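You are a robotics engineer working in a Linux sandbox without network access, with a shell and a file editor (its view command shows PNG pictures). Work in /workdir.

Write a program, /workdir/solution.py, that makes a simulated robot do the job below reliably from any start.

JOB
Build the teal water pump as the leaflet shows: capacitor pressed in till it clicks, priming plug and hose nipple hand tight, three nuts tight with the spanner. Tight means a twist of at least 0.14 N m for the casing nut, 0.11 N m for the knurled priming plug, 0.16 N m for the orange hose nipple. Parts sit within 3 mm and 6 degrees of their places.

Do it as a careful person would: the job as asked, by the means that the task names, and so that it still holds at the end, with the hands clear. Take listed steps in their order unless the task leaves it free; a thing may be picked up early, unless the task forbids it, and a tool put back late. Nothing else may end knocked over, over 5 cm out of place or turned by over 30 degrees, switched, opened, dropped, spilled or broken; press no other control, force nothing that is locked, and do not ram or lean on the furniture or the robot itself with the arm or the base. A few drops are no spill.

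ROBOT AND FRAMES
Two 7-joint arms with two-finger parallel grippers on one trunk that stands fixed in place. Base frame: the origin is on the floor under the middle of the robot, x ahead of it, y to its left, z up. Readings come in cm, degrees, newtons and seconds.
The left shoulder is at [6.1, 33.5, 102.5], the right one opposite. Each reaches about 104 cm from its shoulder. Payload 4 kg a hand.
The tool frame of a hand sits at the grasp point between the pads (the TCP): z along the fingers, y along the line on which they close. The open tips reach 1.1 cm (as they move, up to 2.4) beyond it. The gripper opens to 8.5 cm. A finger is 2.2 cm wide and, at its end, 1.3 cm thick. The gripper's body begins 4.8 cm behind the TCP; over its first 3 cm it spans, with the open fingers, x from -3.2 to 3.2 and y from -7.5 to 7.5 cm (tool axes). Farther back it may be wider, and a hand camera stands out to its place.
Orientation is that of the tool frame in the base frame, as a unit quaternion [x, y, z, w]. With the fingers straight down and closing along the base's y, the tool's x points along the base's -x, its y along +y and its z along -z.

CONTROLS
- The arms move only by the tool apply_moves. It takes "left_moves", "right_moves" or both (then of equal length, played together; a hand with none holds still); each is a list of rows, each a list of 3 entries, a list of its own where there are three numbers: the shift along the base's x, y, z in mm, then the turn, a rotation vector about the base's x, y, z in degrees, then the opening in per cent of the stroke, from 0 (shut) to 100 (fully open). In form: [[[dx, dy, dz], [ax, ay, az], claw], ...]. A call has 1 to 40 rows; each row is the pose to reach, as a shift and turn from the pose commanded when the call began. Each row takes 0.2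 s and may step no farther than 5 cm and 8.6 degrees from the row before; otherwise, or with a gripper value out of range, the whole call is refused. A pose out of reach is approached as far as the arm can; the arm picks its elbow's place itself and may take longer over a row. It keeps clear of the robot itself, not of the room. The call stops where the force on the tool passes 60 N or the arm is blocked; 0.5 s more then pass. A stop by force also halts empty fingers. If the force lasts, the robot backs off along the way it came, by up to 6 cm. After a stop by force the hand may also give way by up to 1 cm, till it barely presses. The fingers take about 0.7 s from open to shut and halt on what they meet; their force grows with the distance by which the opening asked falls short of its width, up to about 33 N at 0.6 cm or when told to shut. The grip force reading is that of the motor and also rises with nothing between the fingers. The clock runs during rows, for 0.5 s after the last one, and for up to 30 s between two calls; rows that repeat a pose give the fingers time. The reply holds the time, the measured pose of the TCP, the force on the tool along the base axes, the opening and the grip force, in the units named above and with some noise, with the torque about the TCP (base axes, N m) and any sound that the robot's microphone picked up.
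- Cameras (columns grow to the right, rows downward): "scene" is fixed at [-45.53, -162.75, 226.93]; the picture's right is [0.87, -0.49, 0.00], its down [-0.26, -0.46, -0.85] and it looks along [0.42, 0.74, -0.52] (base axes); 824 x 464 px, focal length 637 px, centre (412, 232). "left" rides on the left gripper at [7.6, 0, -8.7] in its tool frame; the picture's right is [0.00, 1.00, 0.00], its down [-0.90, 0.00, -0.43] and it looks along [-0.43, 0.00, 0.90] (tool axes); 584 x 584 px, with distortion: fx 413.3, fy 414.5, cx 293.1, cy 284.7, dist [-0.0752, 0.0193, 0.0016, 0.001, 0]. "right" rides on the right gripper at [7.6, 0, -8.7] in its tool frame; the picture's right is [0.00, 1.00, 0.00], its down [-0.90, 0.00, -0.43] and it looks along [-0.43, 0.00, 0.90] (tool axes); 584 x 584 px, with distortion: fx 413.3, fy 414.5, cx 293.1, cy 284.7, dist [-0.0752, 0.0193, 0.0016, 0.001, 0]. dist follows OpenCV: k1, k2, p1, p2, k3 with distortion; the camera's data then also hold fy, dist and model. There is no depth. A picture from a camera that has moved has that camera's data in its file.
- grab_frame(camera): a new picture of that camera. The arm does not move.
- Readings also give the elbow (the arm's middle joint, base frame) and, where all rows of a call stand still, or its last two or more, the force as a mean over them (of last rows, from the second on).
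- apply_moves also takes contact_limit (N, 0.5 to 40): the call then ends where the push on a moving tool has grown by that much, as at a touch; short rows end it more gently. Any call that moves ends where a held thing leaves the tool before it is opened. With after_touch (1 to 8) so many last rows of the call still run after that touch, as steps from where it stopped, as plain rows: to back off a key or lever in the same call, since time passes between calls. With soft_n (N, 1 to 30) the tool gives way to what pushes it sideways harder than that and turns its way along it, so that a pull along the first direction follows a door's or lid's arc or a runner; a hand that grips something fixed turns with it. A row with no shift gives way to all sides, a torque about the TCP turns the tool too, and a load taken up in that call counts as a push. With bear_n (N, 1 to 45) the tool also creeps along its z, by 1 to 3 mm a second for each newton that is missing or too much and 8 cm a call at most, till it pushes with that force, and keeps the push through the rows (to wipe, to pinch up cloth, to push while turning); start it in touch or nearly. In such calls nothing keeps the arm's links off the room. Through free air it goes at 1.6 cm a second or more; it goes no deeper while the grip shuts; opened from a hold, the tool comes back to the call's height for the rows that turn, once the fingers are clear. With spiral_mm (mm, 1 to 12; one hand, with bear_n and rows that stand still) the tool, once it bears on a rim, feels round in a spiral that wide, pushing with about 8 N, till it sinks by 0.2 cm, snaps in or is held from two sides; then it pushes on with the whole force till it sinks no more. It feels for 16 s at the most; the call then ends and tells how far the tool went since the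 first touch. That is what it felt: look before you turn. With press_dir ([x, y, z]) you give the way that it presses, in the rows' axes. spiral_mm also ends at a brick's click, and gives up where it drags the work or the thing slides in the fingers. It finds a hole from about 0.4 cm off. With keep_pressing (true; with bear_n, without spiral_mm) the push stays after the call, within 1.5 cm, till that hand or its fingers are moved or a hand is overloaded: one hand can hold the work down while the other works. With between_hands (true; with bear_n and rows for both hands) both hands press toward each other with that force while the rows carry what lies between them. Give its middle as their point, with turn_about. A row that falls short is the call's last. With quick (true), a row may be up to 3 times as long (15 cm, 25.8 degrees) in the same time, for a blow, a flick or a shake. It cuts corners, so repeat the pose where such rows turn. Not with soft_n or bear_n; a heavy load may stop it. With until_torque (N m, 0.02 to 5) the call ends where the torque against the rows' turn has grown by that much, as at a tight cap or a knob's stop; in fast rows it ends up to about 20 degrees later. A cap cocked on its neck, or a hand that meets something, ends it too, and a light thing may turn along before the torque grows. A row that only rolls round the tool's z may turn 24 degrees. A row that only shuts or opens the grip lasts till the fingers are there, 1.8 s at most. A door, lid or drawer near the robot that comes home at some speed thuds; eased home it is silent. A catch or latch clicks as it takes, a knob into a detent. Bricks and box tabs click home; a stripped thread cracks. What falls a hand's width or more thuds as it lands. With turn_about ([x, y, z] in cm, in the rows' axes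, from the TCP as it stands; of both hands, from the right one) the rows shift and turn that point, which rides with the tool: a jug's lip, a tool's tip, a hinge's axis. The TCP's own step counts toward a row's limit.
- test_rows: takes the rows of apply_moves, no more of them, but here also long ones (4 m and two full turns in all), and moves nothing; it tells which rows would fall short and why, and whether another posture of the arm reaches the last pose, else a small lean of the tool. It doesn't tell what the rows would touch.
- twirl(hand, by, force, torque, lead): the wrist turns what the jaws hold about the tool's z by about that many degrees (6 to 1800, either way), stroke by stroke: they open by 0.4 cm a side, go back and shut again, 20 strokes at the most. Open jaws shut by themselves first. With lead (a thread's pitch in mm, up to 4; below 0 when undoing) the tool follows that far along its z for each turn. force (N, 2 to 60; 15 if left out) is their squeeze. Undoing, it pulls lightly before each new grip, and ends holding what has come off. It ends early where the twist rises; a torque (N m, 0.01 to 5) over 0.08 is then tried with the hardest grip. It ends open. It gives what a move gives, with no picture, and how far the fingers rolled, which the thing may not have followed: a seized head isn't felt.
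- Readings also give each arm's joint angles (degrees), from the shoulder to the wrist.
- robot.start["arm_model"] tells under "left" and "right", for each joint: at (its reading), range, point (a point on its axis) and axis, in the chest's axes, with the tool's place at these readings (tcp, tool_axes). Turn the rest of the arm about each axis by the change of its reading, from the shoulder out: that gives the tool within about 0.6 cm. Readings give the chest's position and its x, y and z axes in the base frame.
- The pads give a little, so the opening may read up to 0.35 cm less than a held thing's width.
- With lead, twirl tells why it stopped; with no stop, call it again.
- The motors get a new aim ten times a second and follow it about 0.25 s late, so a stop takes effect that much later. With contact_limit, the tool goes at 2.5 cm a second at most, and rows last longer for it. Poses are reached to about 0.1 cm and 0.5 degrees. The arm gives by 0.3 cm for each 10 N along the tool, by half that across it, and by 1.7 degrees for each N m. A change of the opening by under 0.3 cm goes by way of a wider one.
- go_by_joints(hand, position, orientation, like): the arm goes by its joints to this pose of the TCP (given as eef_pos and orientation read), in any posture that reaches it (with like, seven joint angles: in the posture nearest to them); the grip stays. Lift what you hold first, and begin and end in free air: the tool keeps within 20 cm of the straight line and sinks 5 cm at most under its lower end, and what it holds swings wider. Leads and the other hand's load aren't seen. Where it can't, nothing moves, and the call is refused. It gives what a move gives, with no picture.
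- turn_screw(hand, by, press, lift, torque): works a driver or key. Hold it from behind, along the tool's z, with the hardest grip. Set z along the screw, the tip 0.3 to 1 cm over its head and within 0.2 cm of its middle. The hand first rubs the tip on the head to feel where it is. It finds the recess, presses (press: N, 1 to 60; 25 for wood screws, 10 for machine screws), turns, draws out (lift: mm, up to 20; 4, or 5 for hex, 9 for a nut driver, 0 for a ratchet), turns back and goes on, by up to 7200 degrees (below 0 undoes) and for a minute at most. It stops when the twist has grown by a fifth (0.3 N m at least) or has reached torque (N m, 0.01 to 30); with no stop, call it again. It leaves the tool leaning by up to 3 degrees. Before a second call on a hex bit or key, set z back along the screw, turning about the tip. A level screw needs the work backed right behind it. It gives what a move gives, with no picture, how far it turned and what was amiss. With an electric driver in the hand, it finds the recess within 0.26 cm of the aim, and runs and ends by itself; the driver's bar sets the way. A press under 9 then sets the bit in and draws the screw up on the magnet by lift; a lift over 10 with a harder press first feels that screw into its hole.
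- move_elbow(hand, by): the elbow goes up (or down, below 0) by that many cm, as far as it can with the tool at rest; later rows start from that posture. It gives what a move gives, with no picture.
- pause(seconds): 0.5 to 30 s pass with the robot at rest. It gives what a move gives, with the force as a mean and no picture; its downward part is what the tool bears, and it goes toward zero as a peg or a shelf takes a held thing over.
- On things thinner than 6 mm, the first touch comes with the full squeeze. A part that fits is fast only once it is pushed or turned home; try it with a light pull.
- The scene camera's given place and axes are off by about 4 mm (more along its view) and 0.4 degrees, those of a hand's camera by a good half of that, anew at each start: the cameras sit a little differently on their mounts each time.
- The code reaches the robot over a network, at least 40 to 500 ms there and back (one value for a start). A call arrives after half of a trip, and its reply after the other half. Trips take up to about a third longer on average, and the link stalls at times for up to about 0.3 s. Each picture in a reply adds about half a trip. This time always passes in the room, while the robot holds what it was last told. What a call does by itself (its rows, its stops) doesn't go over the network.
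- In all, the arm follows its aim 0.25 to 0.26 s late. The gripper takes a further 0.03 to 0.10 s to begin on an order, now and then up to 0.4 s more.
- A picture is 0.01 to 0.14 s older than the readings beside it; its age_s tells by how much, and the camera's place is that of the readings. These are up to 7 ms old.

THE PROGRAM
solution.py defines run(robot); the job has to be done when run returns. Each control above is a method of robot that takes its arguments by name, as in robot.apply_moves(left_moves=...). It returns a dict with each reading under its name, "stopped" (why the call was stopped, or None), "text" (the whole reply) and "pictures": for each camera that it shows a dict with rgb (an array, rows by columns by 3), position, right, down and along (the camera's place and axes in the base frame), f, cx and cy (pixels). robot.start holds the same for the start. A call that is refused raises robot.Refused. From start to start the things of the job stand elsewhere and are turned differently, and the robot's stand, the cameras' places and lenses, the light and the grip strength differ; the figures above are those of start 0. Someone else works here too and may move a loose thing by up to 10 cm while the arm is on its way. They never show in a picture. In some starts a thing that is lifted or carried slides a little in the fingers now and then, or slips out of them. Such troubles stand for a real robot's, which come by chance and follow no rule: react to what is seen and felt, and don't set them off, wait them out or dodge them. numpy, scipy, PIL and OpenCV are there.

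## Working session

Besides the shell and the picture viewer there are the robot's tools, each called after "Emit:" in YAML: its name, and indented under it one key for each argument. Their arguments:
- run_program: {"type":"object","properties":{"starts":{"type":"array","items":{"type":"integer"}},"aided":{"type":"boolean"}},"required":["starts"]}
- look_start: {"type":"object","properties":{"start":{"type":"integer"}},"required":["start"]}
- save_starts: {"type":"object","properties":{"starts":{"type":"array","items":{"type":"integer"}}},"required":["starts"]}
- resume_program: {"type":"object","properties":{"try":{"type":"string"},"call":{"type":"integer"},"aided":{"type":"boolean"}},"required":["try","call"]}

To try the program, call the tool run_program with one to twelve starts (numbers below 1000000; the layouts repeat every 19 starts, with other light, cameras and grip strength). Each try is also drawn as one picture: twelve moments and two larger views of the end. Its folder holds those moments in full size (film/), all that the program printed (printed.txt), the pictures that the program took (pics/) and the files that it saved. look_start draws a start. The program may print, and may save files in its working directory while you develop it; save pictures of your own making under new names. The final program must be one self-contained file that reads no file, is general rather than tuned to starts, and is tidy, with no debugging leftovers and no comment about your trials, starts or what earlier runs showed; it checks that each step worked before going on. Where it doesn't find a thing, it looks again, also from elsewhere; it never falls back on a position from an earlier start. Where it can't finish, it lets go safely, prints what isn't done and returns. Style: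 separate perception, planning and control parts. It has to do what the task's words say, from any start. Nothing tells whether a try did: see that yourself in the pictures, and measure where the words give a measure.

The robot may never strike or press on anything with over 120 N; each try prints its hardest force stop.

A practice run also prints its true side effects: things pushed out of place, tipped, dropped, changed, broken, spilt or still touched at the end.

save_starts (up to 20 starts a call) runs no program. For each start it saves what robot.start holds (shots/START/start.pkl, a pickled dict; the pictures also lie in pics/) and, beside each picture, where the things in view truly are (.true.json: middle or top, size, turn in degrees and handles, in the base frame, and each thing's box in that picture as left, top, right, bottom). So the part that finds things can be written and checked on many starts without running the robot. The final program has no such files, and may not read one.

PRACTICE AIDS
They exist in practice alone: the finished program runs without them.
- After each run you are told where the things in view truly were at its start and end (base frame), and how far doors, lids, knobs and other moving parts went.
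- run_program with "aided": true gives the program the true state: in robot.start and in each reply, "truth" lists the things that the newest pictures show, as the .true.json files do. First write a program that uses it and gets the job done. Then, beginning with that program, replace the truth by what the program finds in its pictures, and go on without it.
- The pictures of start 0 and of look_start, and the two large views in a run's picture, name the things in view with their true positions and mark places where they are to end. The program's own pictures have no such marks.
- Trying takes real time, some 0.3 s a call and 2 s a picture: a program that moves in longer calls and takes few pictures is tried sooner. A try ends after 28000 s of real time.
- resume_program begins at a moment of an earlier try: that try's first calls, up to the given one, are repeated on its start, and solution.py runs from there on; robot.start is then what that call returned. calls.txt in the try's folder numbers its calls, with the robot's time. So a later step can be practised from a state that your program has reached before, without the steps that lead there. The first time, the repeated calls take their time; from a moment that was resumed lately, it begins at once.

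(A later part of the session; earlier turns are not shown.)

View /tmp/a.png

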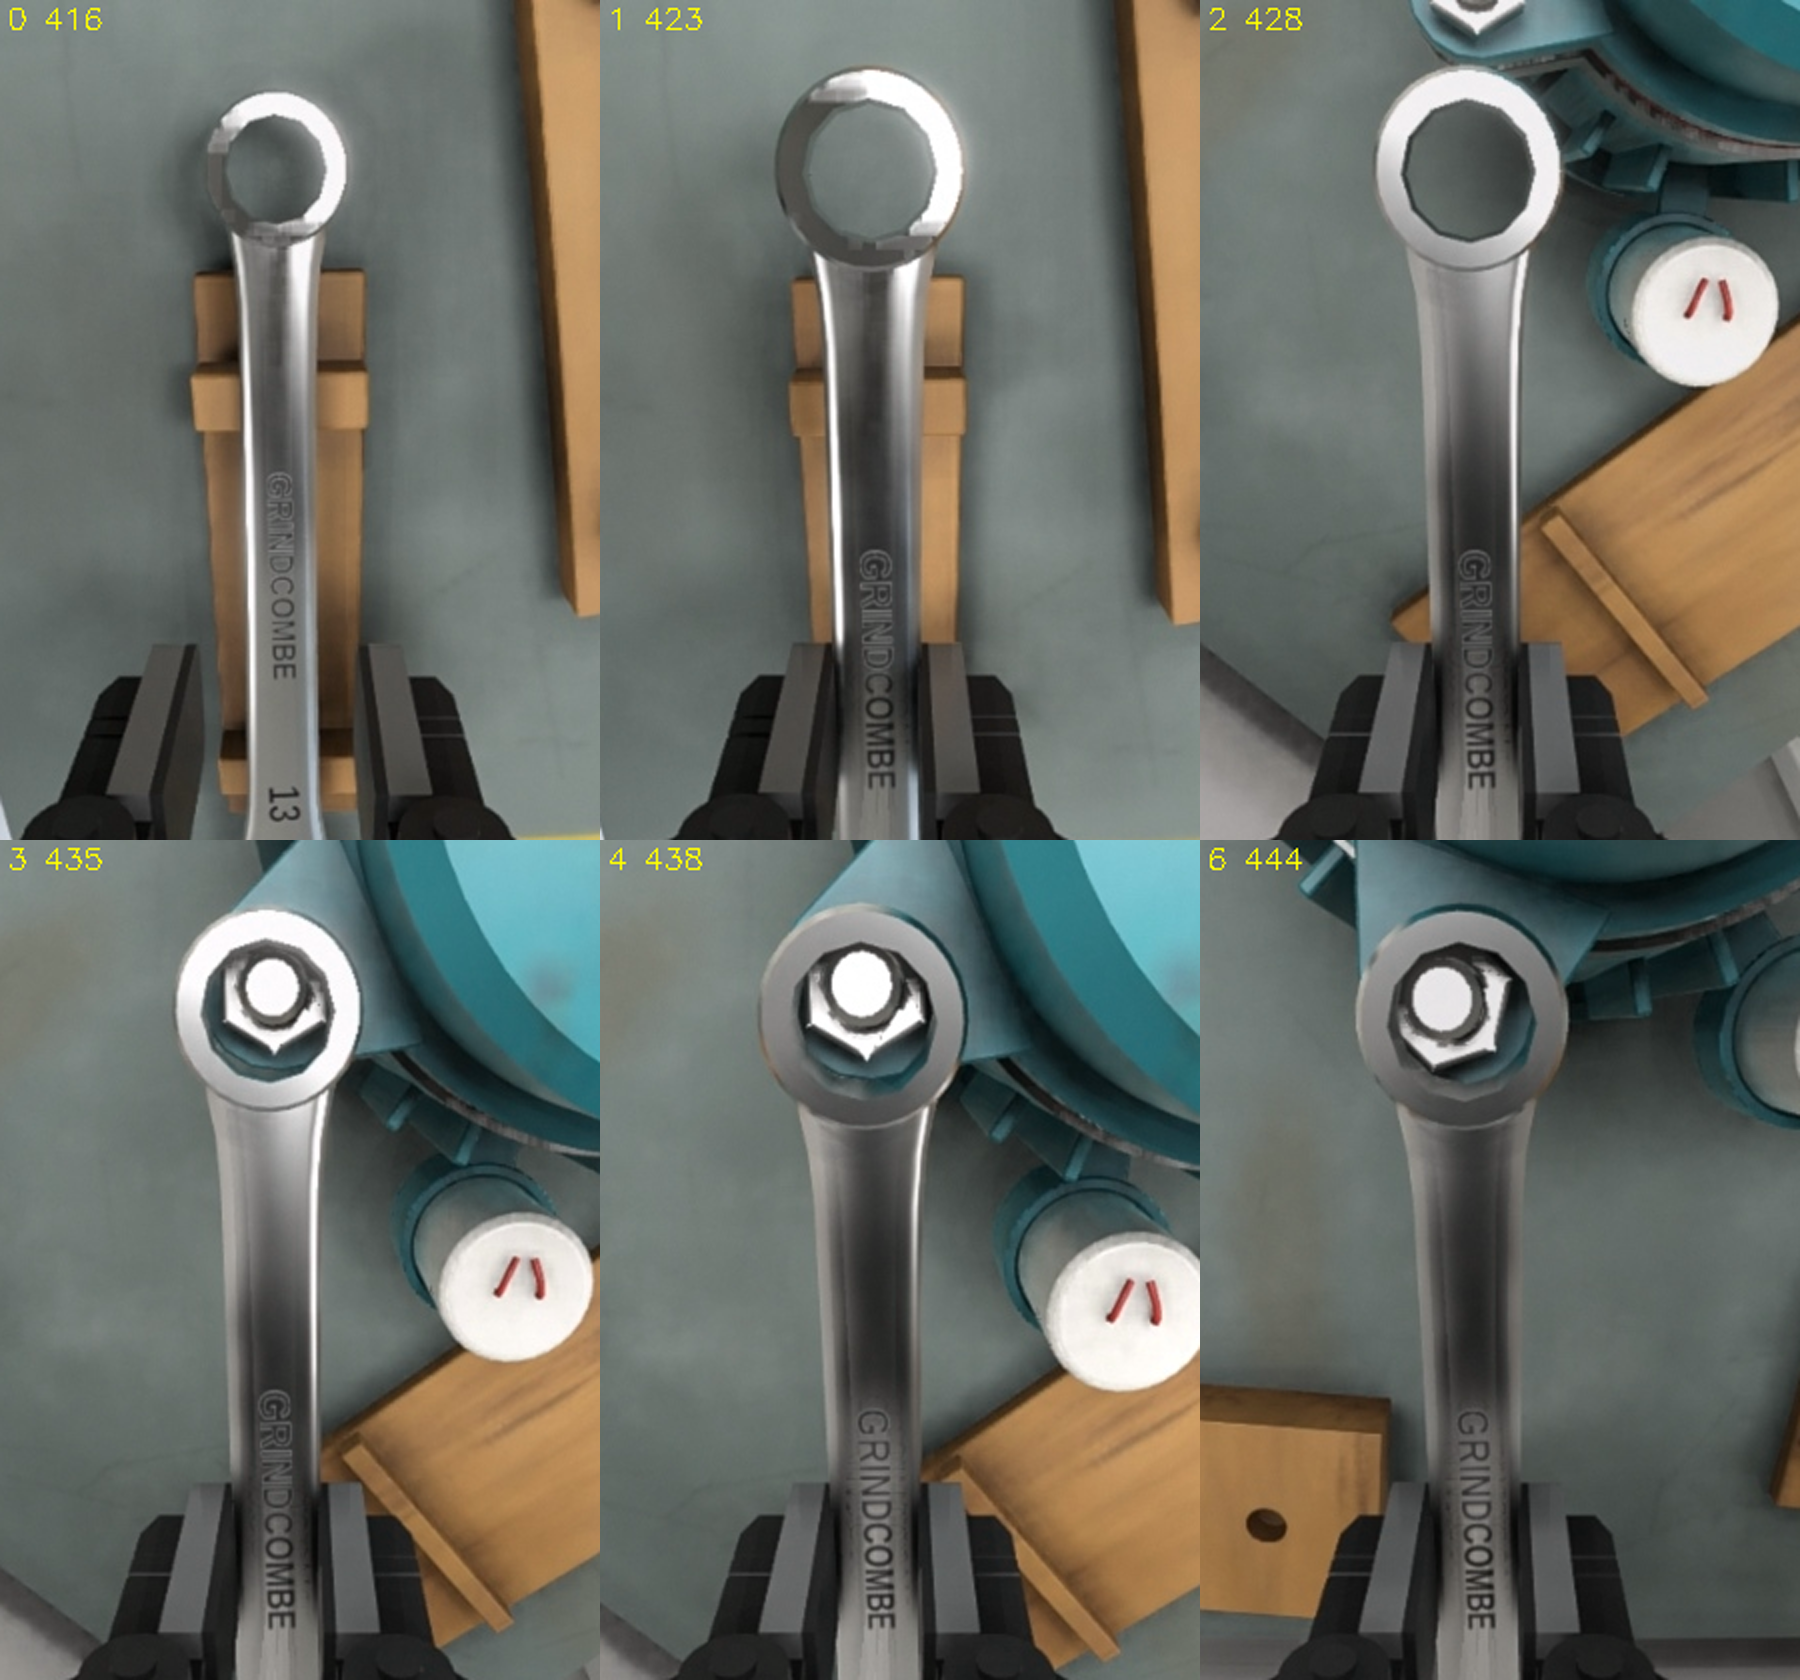

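```bash
cd /workdir; ls; ls dev dev/src runs; wc -l dev/src/* dev/*.py
```

```text
__pycache__
dev
pics
runs
shots
solution.py
start0
dev:
base0.py
build.sh
cal0.py
e.py
hooks.py
kin.py
lg.sh
m0.npy
meas.py
mont.py
pt.py
sh.py
src
x.py

dev/src:
10_head.py
20_parts.py
30_percept.py
40_plan.py
50_arm.py
60_job.py

runs:
002_start0
003_start0
004_start0
005_start0
006_start0
007_start0
008_start0
009_start0
010_start0
011_start0
012_start0
013_start0
014_start0
015_start0
016_start0
017_start0
018_start0
019_start0
  104 dev/src/10_head.py
  141 dev/src/20_parts.py
  262 dev/src/30_percept.py
  126 dev/src/40_plan.py
  115 dev/src/50_arm.py
   38 dev/src/60_job.py
   78 dev/base0.py
   59 dev/cal0.py
   23 dev/e.py
   51 dev/hooks.py
   27 dev/kin.py
   58 dev/meas.py
   18 dev/mont.py
   19 dev/pt.py
   20 dev/sh.py
   59 dev/x.py
 1198 total
```

```bash
cd /workdir; cat dev/src/10_head.py dev/src/20_parts.py dev/src/30_percept.py
```

```text
"""Builds the teal water pump of the leaflet with the left arm.

Lengths are in cm and angles in degrees.  A pose is a 4 x 4 matrix in the base frame.
"""
import itertools
from dataclasses import dataclass, field

import cv2
import numpy as np
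from scipy.ndimage import maximum_filter
from scipy.optimize import least_squares
from scipy.spatial.transform import Rotation

UP = np.array([0.0, 0.0, 1.0])


class Failed(Exception):
    """A step of the job did not work."""


# ======================================================================================
# Geometry
# ======================================================================================

def unit(v):
    return np.asarray(v, float) / np.linalg.norm(v, axis=-1, keepdims=True)


def wrap(angle, period=360.0):
    return (angle + period / 2) % period - period / 2


def polar(radius, angle, z=0.0):
    return np.array([radius * np.cos(np.radians(angle)), radius * np.sin(np.radians(angle)), z])


def bearing_of(v):
    return float(np.degrees(np.arctan2(v[1], v[0])))


def turn(axis, angle):
    return Rotation.from_rotvec(unit(axis) * angle, degrees=True).as_matrix()


def frame(position=(0, 0, 0), rotation=None):
    pose = np.eye(4)
    pose[:3, 3] = position
    if rotation is not None:
        pose[:3, :3] = rotation
    return pose


def upright(position, yaw=0.0):
    return frame(position, turn(UP, yaw))


def inverse(pose):
    return frame(-pose[:3, :3].T @ pose[:3, 3], pose[:3, :3].T)


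def place(pose, points):
    return np.asarray(points, float) @ pose[:3, :3].T + pose[:3, 3]


def shifted(pose, shift):
    return frame(pose[:3, 3] + shift, pose[:3, :3])


def raised(pose, height):
    return shifted(pose, UP * height)


def turned(pose, angle, centre, axis=UP):
    rotation = turn(axis, angle)
    return frame(centre + rotation @ (pose[:3, 3] - centre), rotation @ pose[:3, :3])


def yaw_of(pose):
    return bearing_of(pose[:3, 0])


def lean_of(pose):
    return float(np.degrees(np.arccos(np.clip(pose[2, 2], -1, 1))))


def turn_between(start, end):
    return Rotation.from_matrix(end[:3, :3] @ start[:3, :3].T).as_rotvec(degrees=True)


def gap(a, b):
    """Level distance between two poses."""
    return float(np.linalg.norm(a[:2, 3] - b[:2, 3]))


def hand_axes(yaw, tilt=0.0):
    """Fingers down, leaning by tilt toward yaw, the camera on the side they lean to."""
    return turn(UP, yaw) @ turn([0, 1, 0], -tilt) @ np.diag([1.0, -1.0, -1.0])


def tip_reach(width):
    """How far the finger tips stand beyond the tool point at an opening."""
    return float(np.sqrt(5.75 ** 2 - (width / 2 - 0.55) ** 2) - 3.3)


# ======================================================================================
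# The parts: each in its own frame, z up from its foot
# ======================================================================================

STUD_CIRCLE = 5.6
STUD_ANGLES = (0.0, 120.0, -120.0)
STUD_TOP = 14.88
CUP = np.array([-7.63, 0.0, 6.55])
PLUG_PORT = polar(5.6, -60.0, 4.97)
NIPPLE_PORT = np.array([0.0, 0.0, 6.15])


@dataclass
class Outline:
    """Edges of a part as points with their directions; rods add view-dependent sides."""
    points: np.ndarray = field(default_factory=lambda: np.zeros((0, 3)))
    tangents: np.ndarray = field(default_factory=lambda: np.zeros((0, 3)))
    rods: tuple = ()

    def __add__(self, other):
        return Outline(np.vstack([self.points, other.points]),
                       np.vstack([self.tangents, other.tangents]), self.rods + other.rods)

    def moved(self, pose):
        rods = tuple((place(pose, a), place(pose, b), r) for a, b, r in self.rods)
        return Outline(place(pose, self.points), self.tangents @ pose[:3, :3].T, rods)

    def seen_from(self, eye):
        points, tangents = [self.points], [self.tangents]
        for a, b, radius in self.rods:
            side = radius * unit(np.cross(b - a, eye - a))
            for sign in (-1, 1):
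                line = path([a + sign * side, b + sign * side])
                points.append(line.points)
                tangents.append(line.tangents)
        return np.vstack(points), np.vstack(tangents)


def ring(radius, z, centre=(0, 0, 0), arc=(0.0, 360.0)):
    count = max(4, int((18 + 9 * radius) * (arc[1] - arc[0]) / 360))
    angles = arc[0] + (np.arange(count) + 0.5) / count * (arc[1] - arc[0])
    return Outline(np.array([polar(radius, a, z) + [centre[0], centre[1], 0] for a in angles]),
                   np.array([polar(1, a + 90) for a in angles]))


def path(corners, step=0.25):
    outline = Outline()
    for a, b in zip(np.array(corners[:-1], float), np.array(corners[1:], float)):
        count = max(3, int(np.linalg.norm(b - a) / step))
        along = (np.arange(count)[:, None] + 0.5) / count
        outline += Outline(a + along * (b - a), np.tile(unit(b - a), (count, 1)))
    return outline


def rod(radius, low, high, centre=(0, 0, 0)):
    return Outline(rods=((np.array([centre[0], centre[1], low]),
                          np.array([centre[0], centre[1], high]), radius),))


def hexagon(across_flats, z):
    """A hexagon with a corner on the x axis."""
    return path([polar(across_flats / np.sqrt(3), 60 * k, z) for k in range(7)], 0.15)


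def threefold(outline):
    return sum((outline.moved(upright((0, 0, 0), a)) for a in STUD_ANGLES), Outline())


def ear(z):
    centre = (STUD_CIRCLE, 0, 0)
    return ring(0.467, z, centre) + ring(0.98, z, centre, (-80, 80))


def flatted(radius, flat, z):
    """A circle with a flat that faces -y."""
    half = np.degrees(np.arccos(flat / radius))
    return (ring(radius, z, arc=(half - 90, 270 - half))
            + path([polar(radius, -90 - half, z), polar(radius, half - 90, z)], 0.08))


def vanes():
    """The hollow sides of the impeller's six vanes."""
    curve = path([polar(r, 6.3 + 57 * np.log(r / 2), 0.98) for r in np.linspace(1.3, 2.75, 4)])
    return sum((curve.moved(upright((0, 0, 0), a)) for a in range(0, 360, 60)), Outline())


@dataclass
class Part:
    name: str
    outline: Outline
    circles: tuple          # (radius, z) of the edges round its axis that give it away
    radius: float
    height: float
    rest: float             # how high its foot stands over the bench when laid out
    period: float = 0.0     # the turn after which it looks the same; 0 for a round part
    colour: str = "grey"
    spots: tuple = ()       # (radius, z) of the faces that show that colour


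STUDS = threefold(ring(0.3, STUD_TOP, (STUD_CIRCLE, 0, 0)) + rod(0.4, 13.6, 14.7, (STUD_CIRCLE, 0, 0)))
CUP_RIM = ring(1.55, 6.5, CUP) + ring(1.83, 6.57, CUP)
HOUSING_RIM = (ring(4.34, 11.08) + ring(4.67, 11.12)
               + threefold(ring(0.92, 11.13, (STUD_CIRCLE, 0, 0), (-120, 120))))
SHAFT_END = flatted(0.57, 0.43, 13.4)
SPANNER_SHANK = sum((path([(1.4, s * 0.66, 0.55), (4.0, s * 0.55, 0.55), (10.5, s * 0.62, 0.55),
                           (13.4, s * 0.82, 0.55)], 0.4) for s in (-1, 1)), Outline())

HOUSING = Part("housing", HOUSING_RIM + ring(2.24, 9.6) + CUP_RIM + STUDS,
               ((4.34, 11.08), (4.67, 11.12), (2.24, 9.6)), 5.6, STUD_TOP, 0.0, 360)
CAPACITOR = Part("capacitor", ring(1.5, 5.7) + rod(1.5, 2.8, 5.5), ((1.5, 5.7),), 1.5, 5.8, 1.8,
                 0, "white", ((1.2, 5.7),))
ROTOR = Part("rotor", ring(1.35, 6.85) + ring(2.1, 6.8) + SHAFT_END + rod(0.6, 8.4, 11.3)
             + rod(2.2, 2.0, 6.4), ((1.35, 6.85), (2.1, 6.8), (0.57, 13.4)), 2.2, 13.4, 1.6, 360,
             "grey", ((1.7, 6.85),))
BEARING = Part("bearing", ring(0.6, 0.93) + ring(0.86, 0.93) + ring(1.36, 0.9) + ring(1.57, 0.9),
               ((0.6, 0.93), (0.86, 0.93), (1.36, 0.9), (1.57, 0.9)), 1.6, 1.0, 1.0, 0,
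               "grey", ((1.1, 0.9),))
SHIELD = Part("end shield", ring(0.72, 2.63) + ring(2.04, 2.6) + ring(3.12, 2.06) + ring(3.5, 2.05)
              + threefold(ear(1.59) + ring(4.7, 1.6, arc=(18, 102))),
              ((0.72, 2.63), (2.04, 2.6), (3.12, 2.06), (4.7, 1.6)), 4.7, 2.6, 0.0, 120,
              "grey", ((1.4, 2.6), (4.1, 1.6)))
GASKET = Part("gasket", ring(3.66, 0.2) + ring(4.49, 0.2), ((3.66, 0.2), (4.49, 0.2)), 4.5, 0.2,
              2.0, 0, "red", ((4.07, 0.2),))
SEAL = Part("shaft seal", ring(0.615, 1.39) + ring(1.2, 1.4), ((0.615, 1.39), (1.2, 1.4)), 1.2, 1.4,
            1.0, 0, "black", ((0.9, 1.4),))
IMPELLER = Part("impeller", ring(0.7, 1.5) + ring(1.06, 1.45) + ring(2.88, 0.18) + vanes(),
                ((0.7, 1.5), (1.06, 1.45), (2.88, 0.18)), 2.9, 1.5, 1.0, 60, "brass", ((2.0, 0.4),))
CASING = Part("casing", ring(1.04, 6.12) + ring(1.76, 6.1) + ring(3.7, 4.38) + ring(4.1, 3.81)
              + threefold(ear(1.0)) + ring(0.525, 4.95, PLUG_PORT) + ring(0.92, 4.93, PLUG_PORT),
              ((1.04, 6.12), (1.76, 6.1), (4.1, 3.81)), 4.6, 6.2, 0.0, 360, "teal", ((2.8, 4.4),))
NUT = Part("nut", ring(0.4, 0.64) + hexagon(1.3, 0.58), ((0.4, 0.64), (0.68, 0.58)), 0.75, 0.65, 1.2,
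           60, "grey", ((0.53, 0.64),))
PLUG = Part("priming plug", ring(1.0, 2.18) + rod(1.1, 1.0, 2.0), ((1.04, 2.18),), 1.1, 2.2, 1.0, 0,
            "brass", ((0.3, 2.2), (0.7, 2.2)))
NIPPLE = Part("hose nipple", ring(0.575, 4.71) + ring(0.82, 4.71) + ring(1.6, 2.28),
              ((0.575, 4.71), (0.82, 4.71), (1.6, 2.28)), 1.65, 4.7, 0.9, 0, "red", ((1.3, 2.3),))
SPANNER = Part("spanner", ring(1.04, 0.8) + hexagon(1.36, 0.8) + SPANNER_SHANK
               + ring(1.46, 0.6, (15.05, -0.1, 0), (80, 150)) + ring(1.46, 0.6, (15.05, -0.1, 0), (215, 300)),
               ((1.04, 0.8), (0.72, 0.8)), 1.05, 0.9, 1.3, 360, "grey", ((0.88, 0.8),))


# ======================================================================================
# Perception
# ======================================================================================

def edge_field(image):
    """Edges as ridges of height about 1, their direction doubled so that polarity drops out."""
    smooth = cv2.GaussianBlur(image, (0, 0), 0.7)
    gx, gy = (cv2.Sobel(smooth, cv2.CV_32F, *order, scale=1 / 8) for order in ((1, 0), (0, 1)))
    xx, yy, xy = (gx * gx).sum(2), (gy * gy).sum(2), (gx * gy).sum(2)
    peak = cv2.GaussianBlur(cv2.dilate(xx + yy, np.ones((3, 3))), (0, 0), 1.0)
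    return np.dstack([xx - yy, 2 * xy]) / (peak + 30.0)[..., None]


def sample(image, pixels):
    grid = np.clip(pixels, -9, 9999).astype(np.float32).reshape(-1, pixels.shape[-2], 2)
    return cv2.remap(image, grid, None, cv2.INTER_LINEAR).reshape(*pixels.shape[:-1], -1)


class View:
    """A picture of the hand camera with the camera's place."""

    def __init__(self, picture, tool, width, mount):
        self.rgb = picture["rgb"]
        self.matrix = np.array([[picture["f"], 0, picture["cx"]],
                                [0, picture.get("fy", picture["f"]), picture["cy"]], [0, 0, 1.0]])
        self.dist = np.array(picture.get("dist", np.zeros(5)), float)
        axes = np.array([picture["right"], picture["down"], picture["along"]]).T
        self.given = frame(picture["position"], Rotation.from_matrix(axes).as_matrix())
        self.tool, self.width = tool, width
        self.correct(mount)
        self.fields = {}

    def correct(self, mount):
        self.pose = self.given @ mount
        self.eye = self.pose[:3, 3]
        self.clear = self.clear_of_fingers()

    def clear_of_fingers(self):
        mask = np.ones(self.rgb.shape[:2], np.float32)
        half, tip = self.width / 2, tip_reach(self.width)
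        for side in (-1, 1):
            for box in (((-1.15, 1.15), (half - 0.05, half + 1.4), (tip - 4.0, tip + 0.05)),
                        ((-1.5, 1.5), (half + 0.4, half + 2.6), (tip - 5.6, tip - 3.2)),
                        ((-2.0, 2.0), (1.6, half + 2.6), (-6.3, tip - 5.2))):
                corners = np.array(list(itertools.product(*box))) * [1, side, 1]
                pixels = self.project(place(self.tool, corners))
                cv2.fillConvexPoly(mask, cv2.convexHull(pixels.round().astype(np.int32)), 0)
        mask[-42:] = 0
        return mask

    def project(self, points):
        local = (points - self.eye) @ self.pose[:3, :3]
        depth = np.maximum(local[..., 2], 0.5)
        x, y = np.clip(local[..., 0] / depth, -1.5, 1.5), np.clip(local[..., 1] / depth, -1.5, 1.5)
        k1, k2, p1, p2, k3 = self.dist
        r2 = x * x + y * y
        gain = 1 + r2 * (k1 + r2 * (k2 + r2 * k3))
        u = x * gain + 2 * p1 * x * y + p2 * (r2 + 2 * x * x)
        v = y * gain + p1 * (r2 + 2 * y * y) + 2 * p2 * x * y
        return np.stack([u * self.matrix[0, 0] + self.matrix[0, 2],
                         v * self.matrix[1, 1] + self.matrix[1, 2]], -1)

    def rays(self, pixels):
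        """Directions of pixels in the camera's axes."""
        flat = cv2.undistortPoints(np.reshape(pixels, (-1, 1, 2)).astype(float), self.matrix, self.dist)
        return np.c_[flat[:, 0], np.ones(len(flat))]

    def pixels_per_cm(self, point):
        return self.matrix[0, 0] / np.linalg.norm(point - self.eye)

    def edges(self, blur=0):
        """The edge field, blurred by so many pixels, and the finger mask as a third layer."""
        if blur not in self.fields:
            if blur:
                edges = cv2.GaussianBlur(self.edges()[..., :2], (0, 0), blur) * np.hypot(1, blur * 0.8)
            else:
                edges = edge_field(self.rgb.astype(np.float32)) * self.clear[..., None]
            self.fields[blur] = np.dstack([edges, self.clear]).astype(np.float32)
        return self.fields[blur]

    def plan(self, xs, ys, z):
        """The picture as seen on a level plane, with its mask; rows go with x, columns with y."""
        grid = np.stack(np.broadcast_arrays(xs[:, None], ys[None, :], z), -1)
        pixels = self.project(grid)
        return sample(self.rgb, pixels).astype(np.float32), sample(self.clear, pixels)[..., 0]


def calibrate(views):
    """The camera's true place on its mount, from features that several views share."""
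    sift = cv2.SIFT_create(contrastThreshold=0.015, enable_precise_upscale=True)
    features = []
    for view in views:
        grey = cv2.cvtColor(view.rgb, cv2.COLOR_RGB2GRAY)
        mask = cv2.erode(view.clear, np.ones((15, 15))).astype(np.uint8)
        points, descriptors = sift.detectAndCompute(grey, mask)
        features.append((view.rays([p.pt for p in points]), descriptors))
    pairs = []
    for (i, (rays_i, desc_i)), (j, (rays_j, desc_j)) in itertools.combinations(enumerate(features), 2):
        for best, second in cv2.BFMatcher().knnMatch(desc_i, desc_j, k=2):
            if best.distance < 0.75 * second.distance:
                pairs.append((i, j, rays_i[best.queryIdx], rays_j[best.trainIdx]))
    if len(pairs) < 100:
        raise Failed("too few features to calibrate the hand camera")
    first, second, rays_a, rays_b = (np.array(column) for column in zip(*pairs))
    given = np.array([view.given for view in views])

    def mount_of(x):
        return frame(x[:3], Rotation.from_rotvec(x[3:], degrees=True).as_matrix())

    def misses(x):
        poses = given @ mount_of(x)
        a = np.einsum("nij,nj->ni", poses[first, :3, :3], rays_a)
        b = np.einsum("nij,nj->ni", poses[second, :3, :3], rays_b)
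        base = poses[second, :3, 3] - poses[first, :3, 3]
        spread = np.sqrt((np.cross(base, a) ** 2).sum(1) + (np.cross(base, b) ** 2).sum(1))
        return np.r_[views[0].matrix[0, 0] * (np.cross(a, b) * base).sum(1) / spread, x]

    x = np.zeros(6)
    for scale in (3.0, 1.0, 0.4):
        x = least_squares(misses, x, loss="cauchy", f_scale=scale).x
    return mount_of(x)


def agreement(views, outline, poses, blur=0.0):
    """How well the outline lies on the pictures' edges at each pose: about 0 to 1."""
    poses = np.reshape(poses, (-1, 4, 4))
    total, weight = np.zeros(len(poses)), np.zeros(len(poses))
    for view in views:
        points, tangents = outline.seen_from(place(inverse(poses[0]), view.eye))
        axes = poses[:, :3, :3].transpose(0, 2, 1)
        world = points @ axes + poses[:, None, :3, 3]
        pixels = view.project(world)
        along = view.project(world + 0.01 * tangents @ axes) - pixels
        u, v = along[..., 0], along[..., 1]
        level = min(6, int(round(blur * view.pixels_per_cm(poses[0, :3, 3]))))
        found = sample(view.edges(level), pixels)
        match = (found[..., 0] * (v * v - u * u) - found[..., 1] * 2 * u * v) / (u * u + v * v + 1e-12)
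        total += match.mean(1)
        weight += found[..., 2].mean(1)
    return total / np.maximum(weight, 0.6)


def refine(views, outline, pose, spread, pull=0.0):
    """Fits an outline near a pose.

    spread: how far it may be off along and about the base axes, six numbers.
    pull: how strongly the fit is drawn back to the given pose.
    """
    rng = np.random.default_rng(0)
    spread = np.array(spread, float)
    centre = place(pose, outline.seen_from(UP + 1)[0].mean(0))
    free = spread > 0
    mean, scatter = np.zeros(free.sum()), np.eye(free.sum()) * 0.5
    count = 40 * free.sum()

    def poses_of(steps):
        full = np.zeros((len(steps), 6))
        full[:, free] = steps * spread[free]
        rotations = Rotation.from_rotvec(full[:, 3:], degrees=True).as_matrix()
        poses = np.tile(np.eye(4), (len(steps), 1, 1))
        poses[:, :3, :3] = rotations @ pose[:3, :3]
        poses[:, :3, 3] = centre + rotations @ (pose[:3, 3] - centre) + full[:, :3]
        return poses

    for blur in (0.3, 0.2, 0.12, 0.06, 0.04, 0.0, 0.0, 0.0, 0.0, 0.0):
        steps = mean + rng.standard_normal((count, len(mean))) @ scatter.T
        steps[0] = mean
        scores = agreement(views, outline, poses_of(steps), blur * min(0.6, spread[:3].max()))
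        scores -= pull * (steps ** 2).sum(1)
        elite = steps[np.argsort(-scores)[:count // 8]]
        mean = elite.mean(0)
        scatter = np.linalg.cholesky(0.85 * np.atleast_2d(np.cov(elite.T)) + 0.15 * scatter @ scatter.T)
    best = poses_of(mean[None])[0]
    return best, float(agreement(views, outline, best)[0])


def best_yaw(views, outline, pose, period, blur=0.1):
    options = [turned(pose, a, pose[:3, 3], pose[:3, 2]) for a in np.arange(-period / 2, period / 2, 1.0)]
    return options[int(np.argmax(agreement(views, Outline(outline.points, outline.tangents), options, blur)))]


def colour_share(views, part, pose):
    """The share of the part's faces that show its colour; glare counts as half."""
    if not part.spots:
        return 1.0
    points = place(pose, np.vstack([ring(r, z).points for r, z in part.spots]))
    shares = []
    for view in views:
        pixels = view.project(points)
        seen = sample(view.clear, pixels)[:, 0] > 0.9
        if seen.sum() < 5:
            continue
        r, g, b = sample(view.rgb, pixels)[seen].astype(float).T + 1
        level = np.median(view.rgb[:340:8, ::8])
        neutral = (r < 1.35 * b) & (g < 1.35 * r)
        tests = {"grey": neutral, "white": neutral & (g > 1.2 * level),
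                 "black": (r < 1.5 * b) & (g < 1.4 * r) & (g < 1.1 * level),
                 "red": r > 1.3 * g, "teal": g > 1.3 * r, "brass": (g > 1.25 * b) & (r < 1.3 * g)}
        shares.append(np.maximum(tests[part.colour], 0.5 * (g > 235)).mean())
    return float(np.mean(shares)) if shares else 0.0


def circle_peaks(views, part, foot, area, count):
    """Places in an area (x from, x to, y from, y to) where the part's circles show."""
    step = 0.1 if part.radius < 2.5 else 0.15
    pad = max(r for r, _ in part.circles) + 0.5
    xs, ys = (np.arange(low - pad, high + pad, step) for low, high in (area[:2], area[2:]))
    total, weight = np.zeros((2, len(xs), len(ys)), np.float32)
    for view in views:
        plans = {}
        for radius, z in part.circles:
            key = round(z / 0.3)
            if key not in plans:
                image, clear = view.plan(xs, ys, foot + z)
                clear = cv2.erode(clear, np.ones((5, 5)))
                plans[key] = edge_field(image) * clear[..., None], clear
            edges, clear = plans[key]
            half = int(radius / step) + 4
            row, column = np.mgrid[-half:half + 1, -half:half + 1] * step
            band = np.exp(-0.5 * ((np.hypot(row, column) - radius) / (0.7 * step)) ** 2)
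            band /= band.sum()
            angle = 2 * np.arctan2(row, column)
            total += cv2.filter2D(edges[..., 0], -1, band * np.cos(angle))
            total += cv2.filter2D(edges[..., 1], -1, band * np.sin(angle))
            weight += cv2.filter2D(clear, -1, band)
    score = total / (weight + 0.5 * len(part.circles))
    inside = (((xs >= area[0]) & (xs <= area[1]))[:, None] & (ys >= area[2]) & (ys <= area[3]))
    peaks = np.argwhere((score == maximum_filter(score, 7)) & inside)
    peaks = peaks[np.argsort(-score[tuple(peaks.T)])[:count]]
    return [np.array([xs[i], ys[j], foot]) for i, j in peaks]


def showing(views, point, count):
    """The views that show a point best."""
    seen = [view for view in views if sample(view.clear, view.project(point[None]))[0, 0] > 0.5]
    return sorted(seen, key=lambda view: -unit(view.eye - point)[2] * view.pixels_per_cm(point))[:count]


def detect(views, part, foot, area, taken=(), count=6, rise=0.0):
    """Upright poses of a part in an area with their scores, the best first.

    taken: (pose, radius) of places that belong to other things.
    rise: how far the height of its foot is in doubt.
    """
    found = []
    spots = [spot for spot in circle_peaks(views, part, foot, area, 8 * count)
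             if all(gap(frame(spot), pose) > radius for pose, radius in taken)
             and colour_share(views, part, frame(spot)) > 0.3]
    for spot in spots[:count]:
        near = showing(views, spot + UP * part.circles[0][1], 4)
        if not near:
            continue
        pose = frame(spot)
        if part.period:
            pose = best_yaw(near, part.outline, pose, part.period)
        spin = min(10.0, 12.0 / part.radius) if part.period else 0.0
        pose, score = refine(near, part.outline, pose, (0.2, 0.2, rise, 0, 0, spin))
        if all(gap(pose, other) > part.radius for other, _ in found):
            found.append((pose, score * min(1.0, 0.4 + colour_share(near, part, pose))))
    return sorted(found, key=lambda item: -item[1])
```

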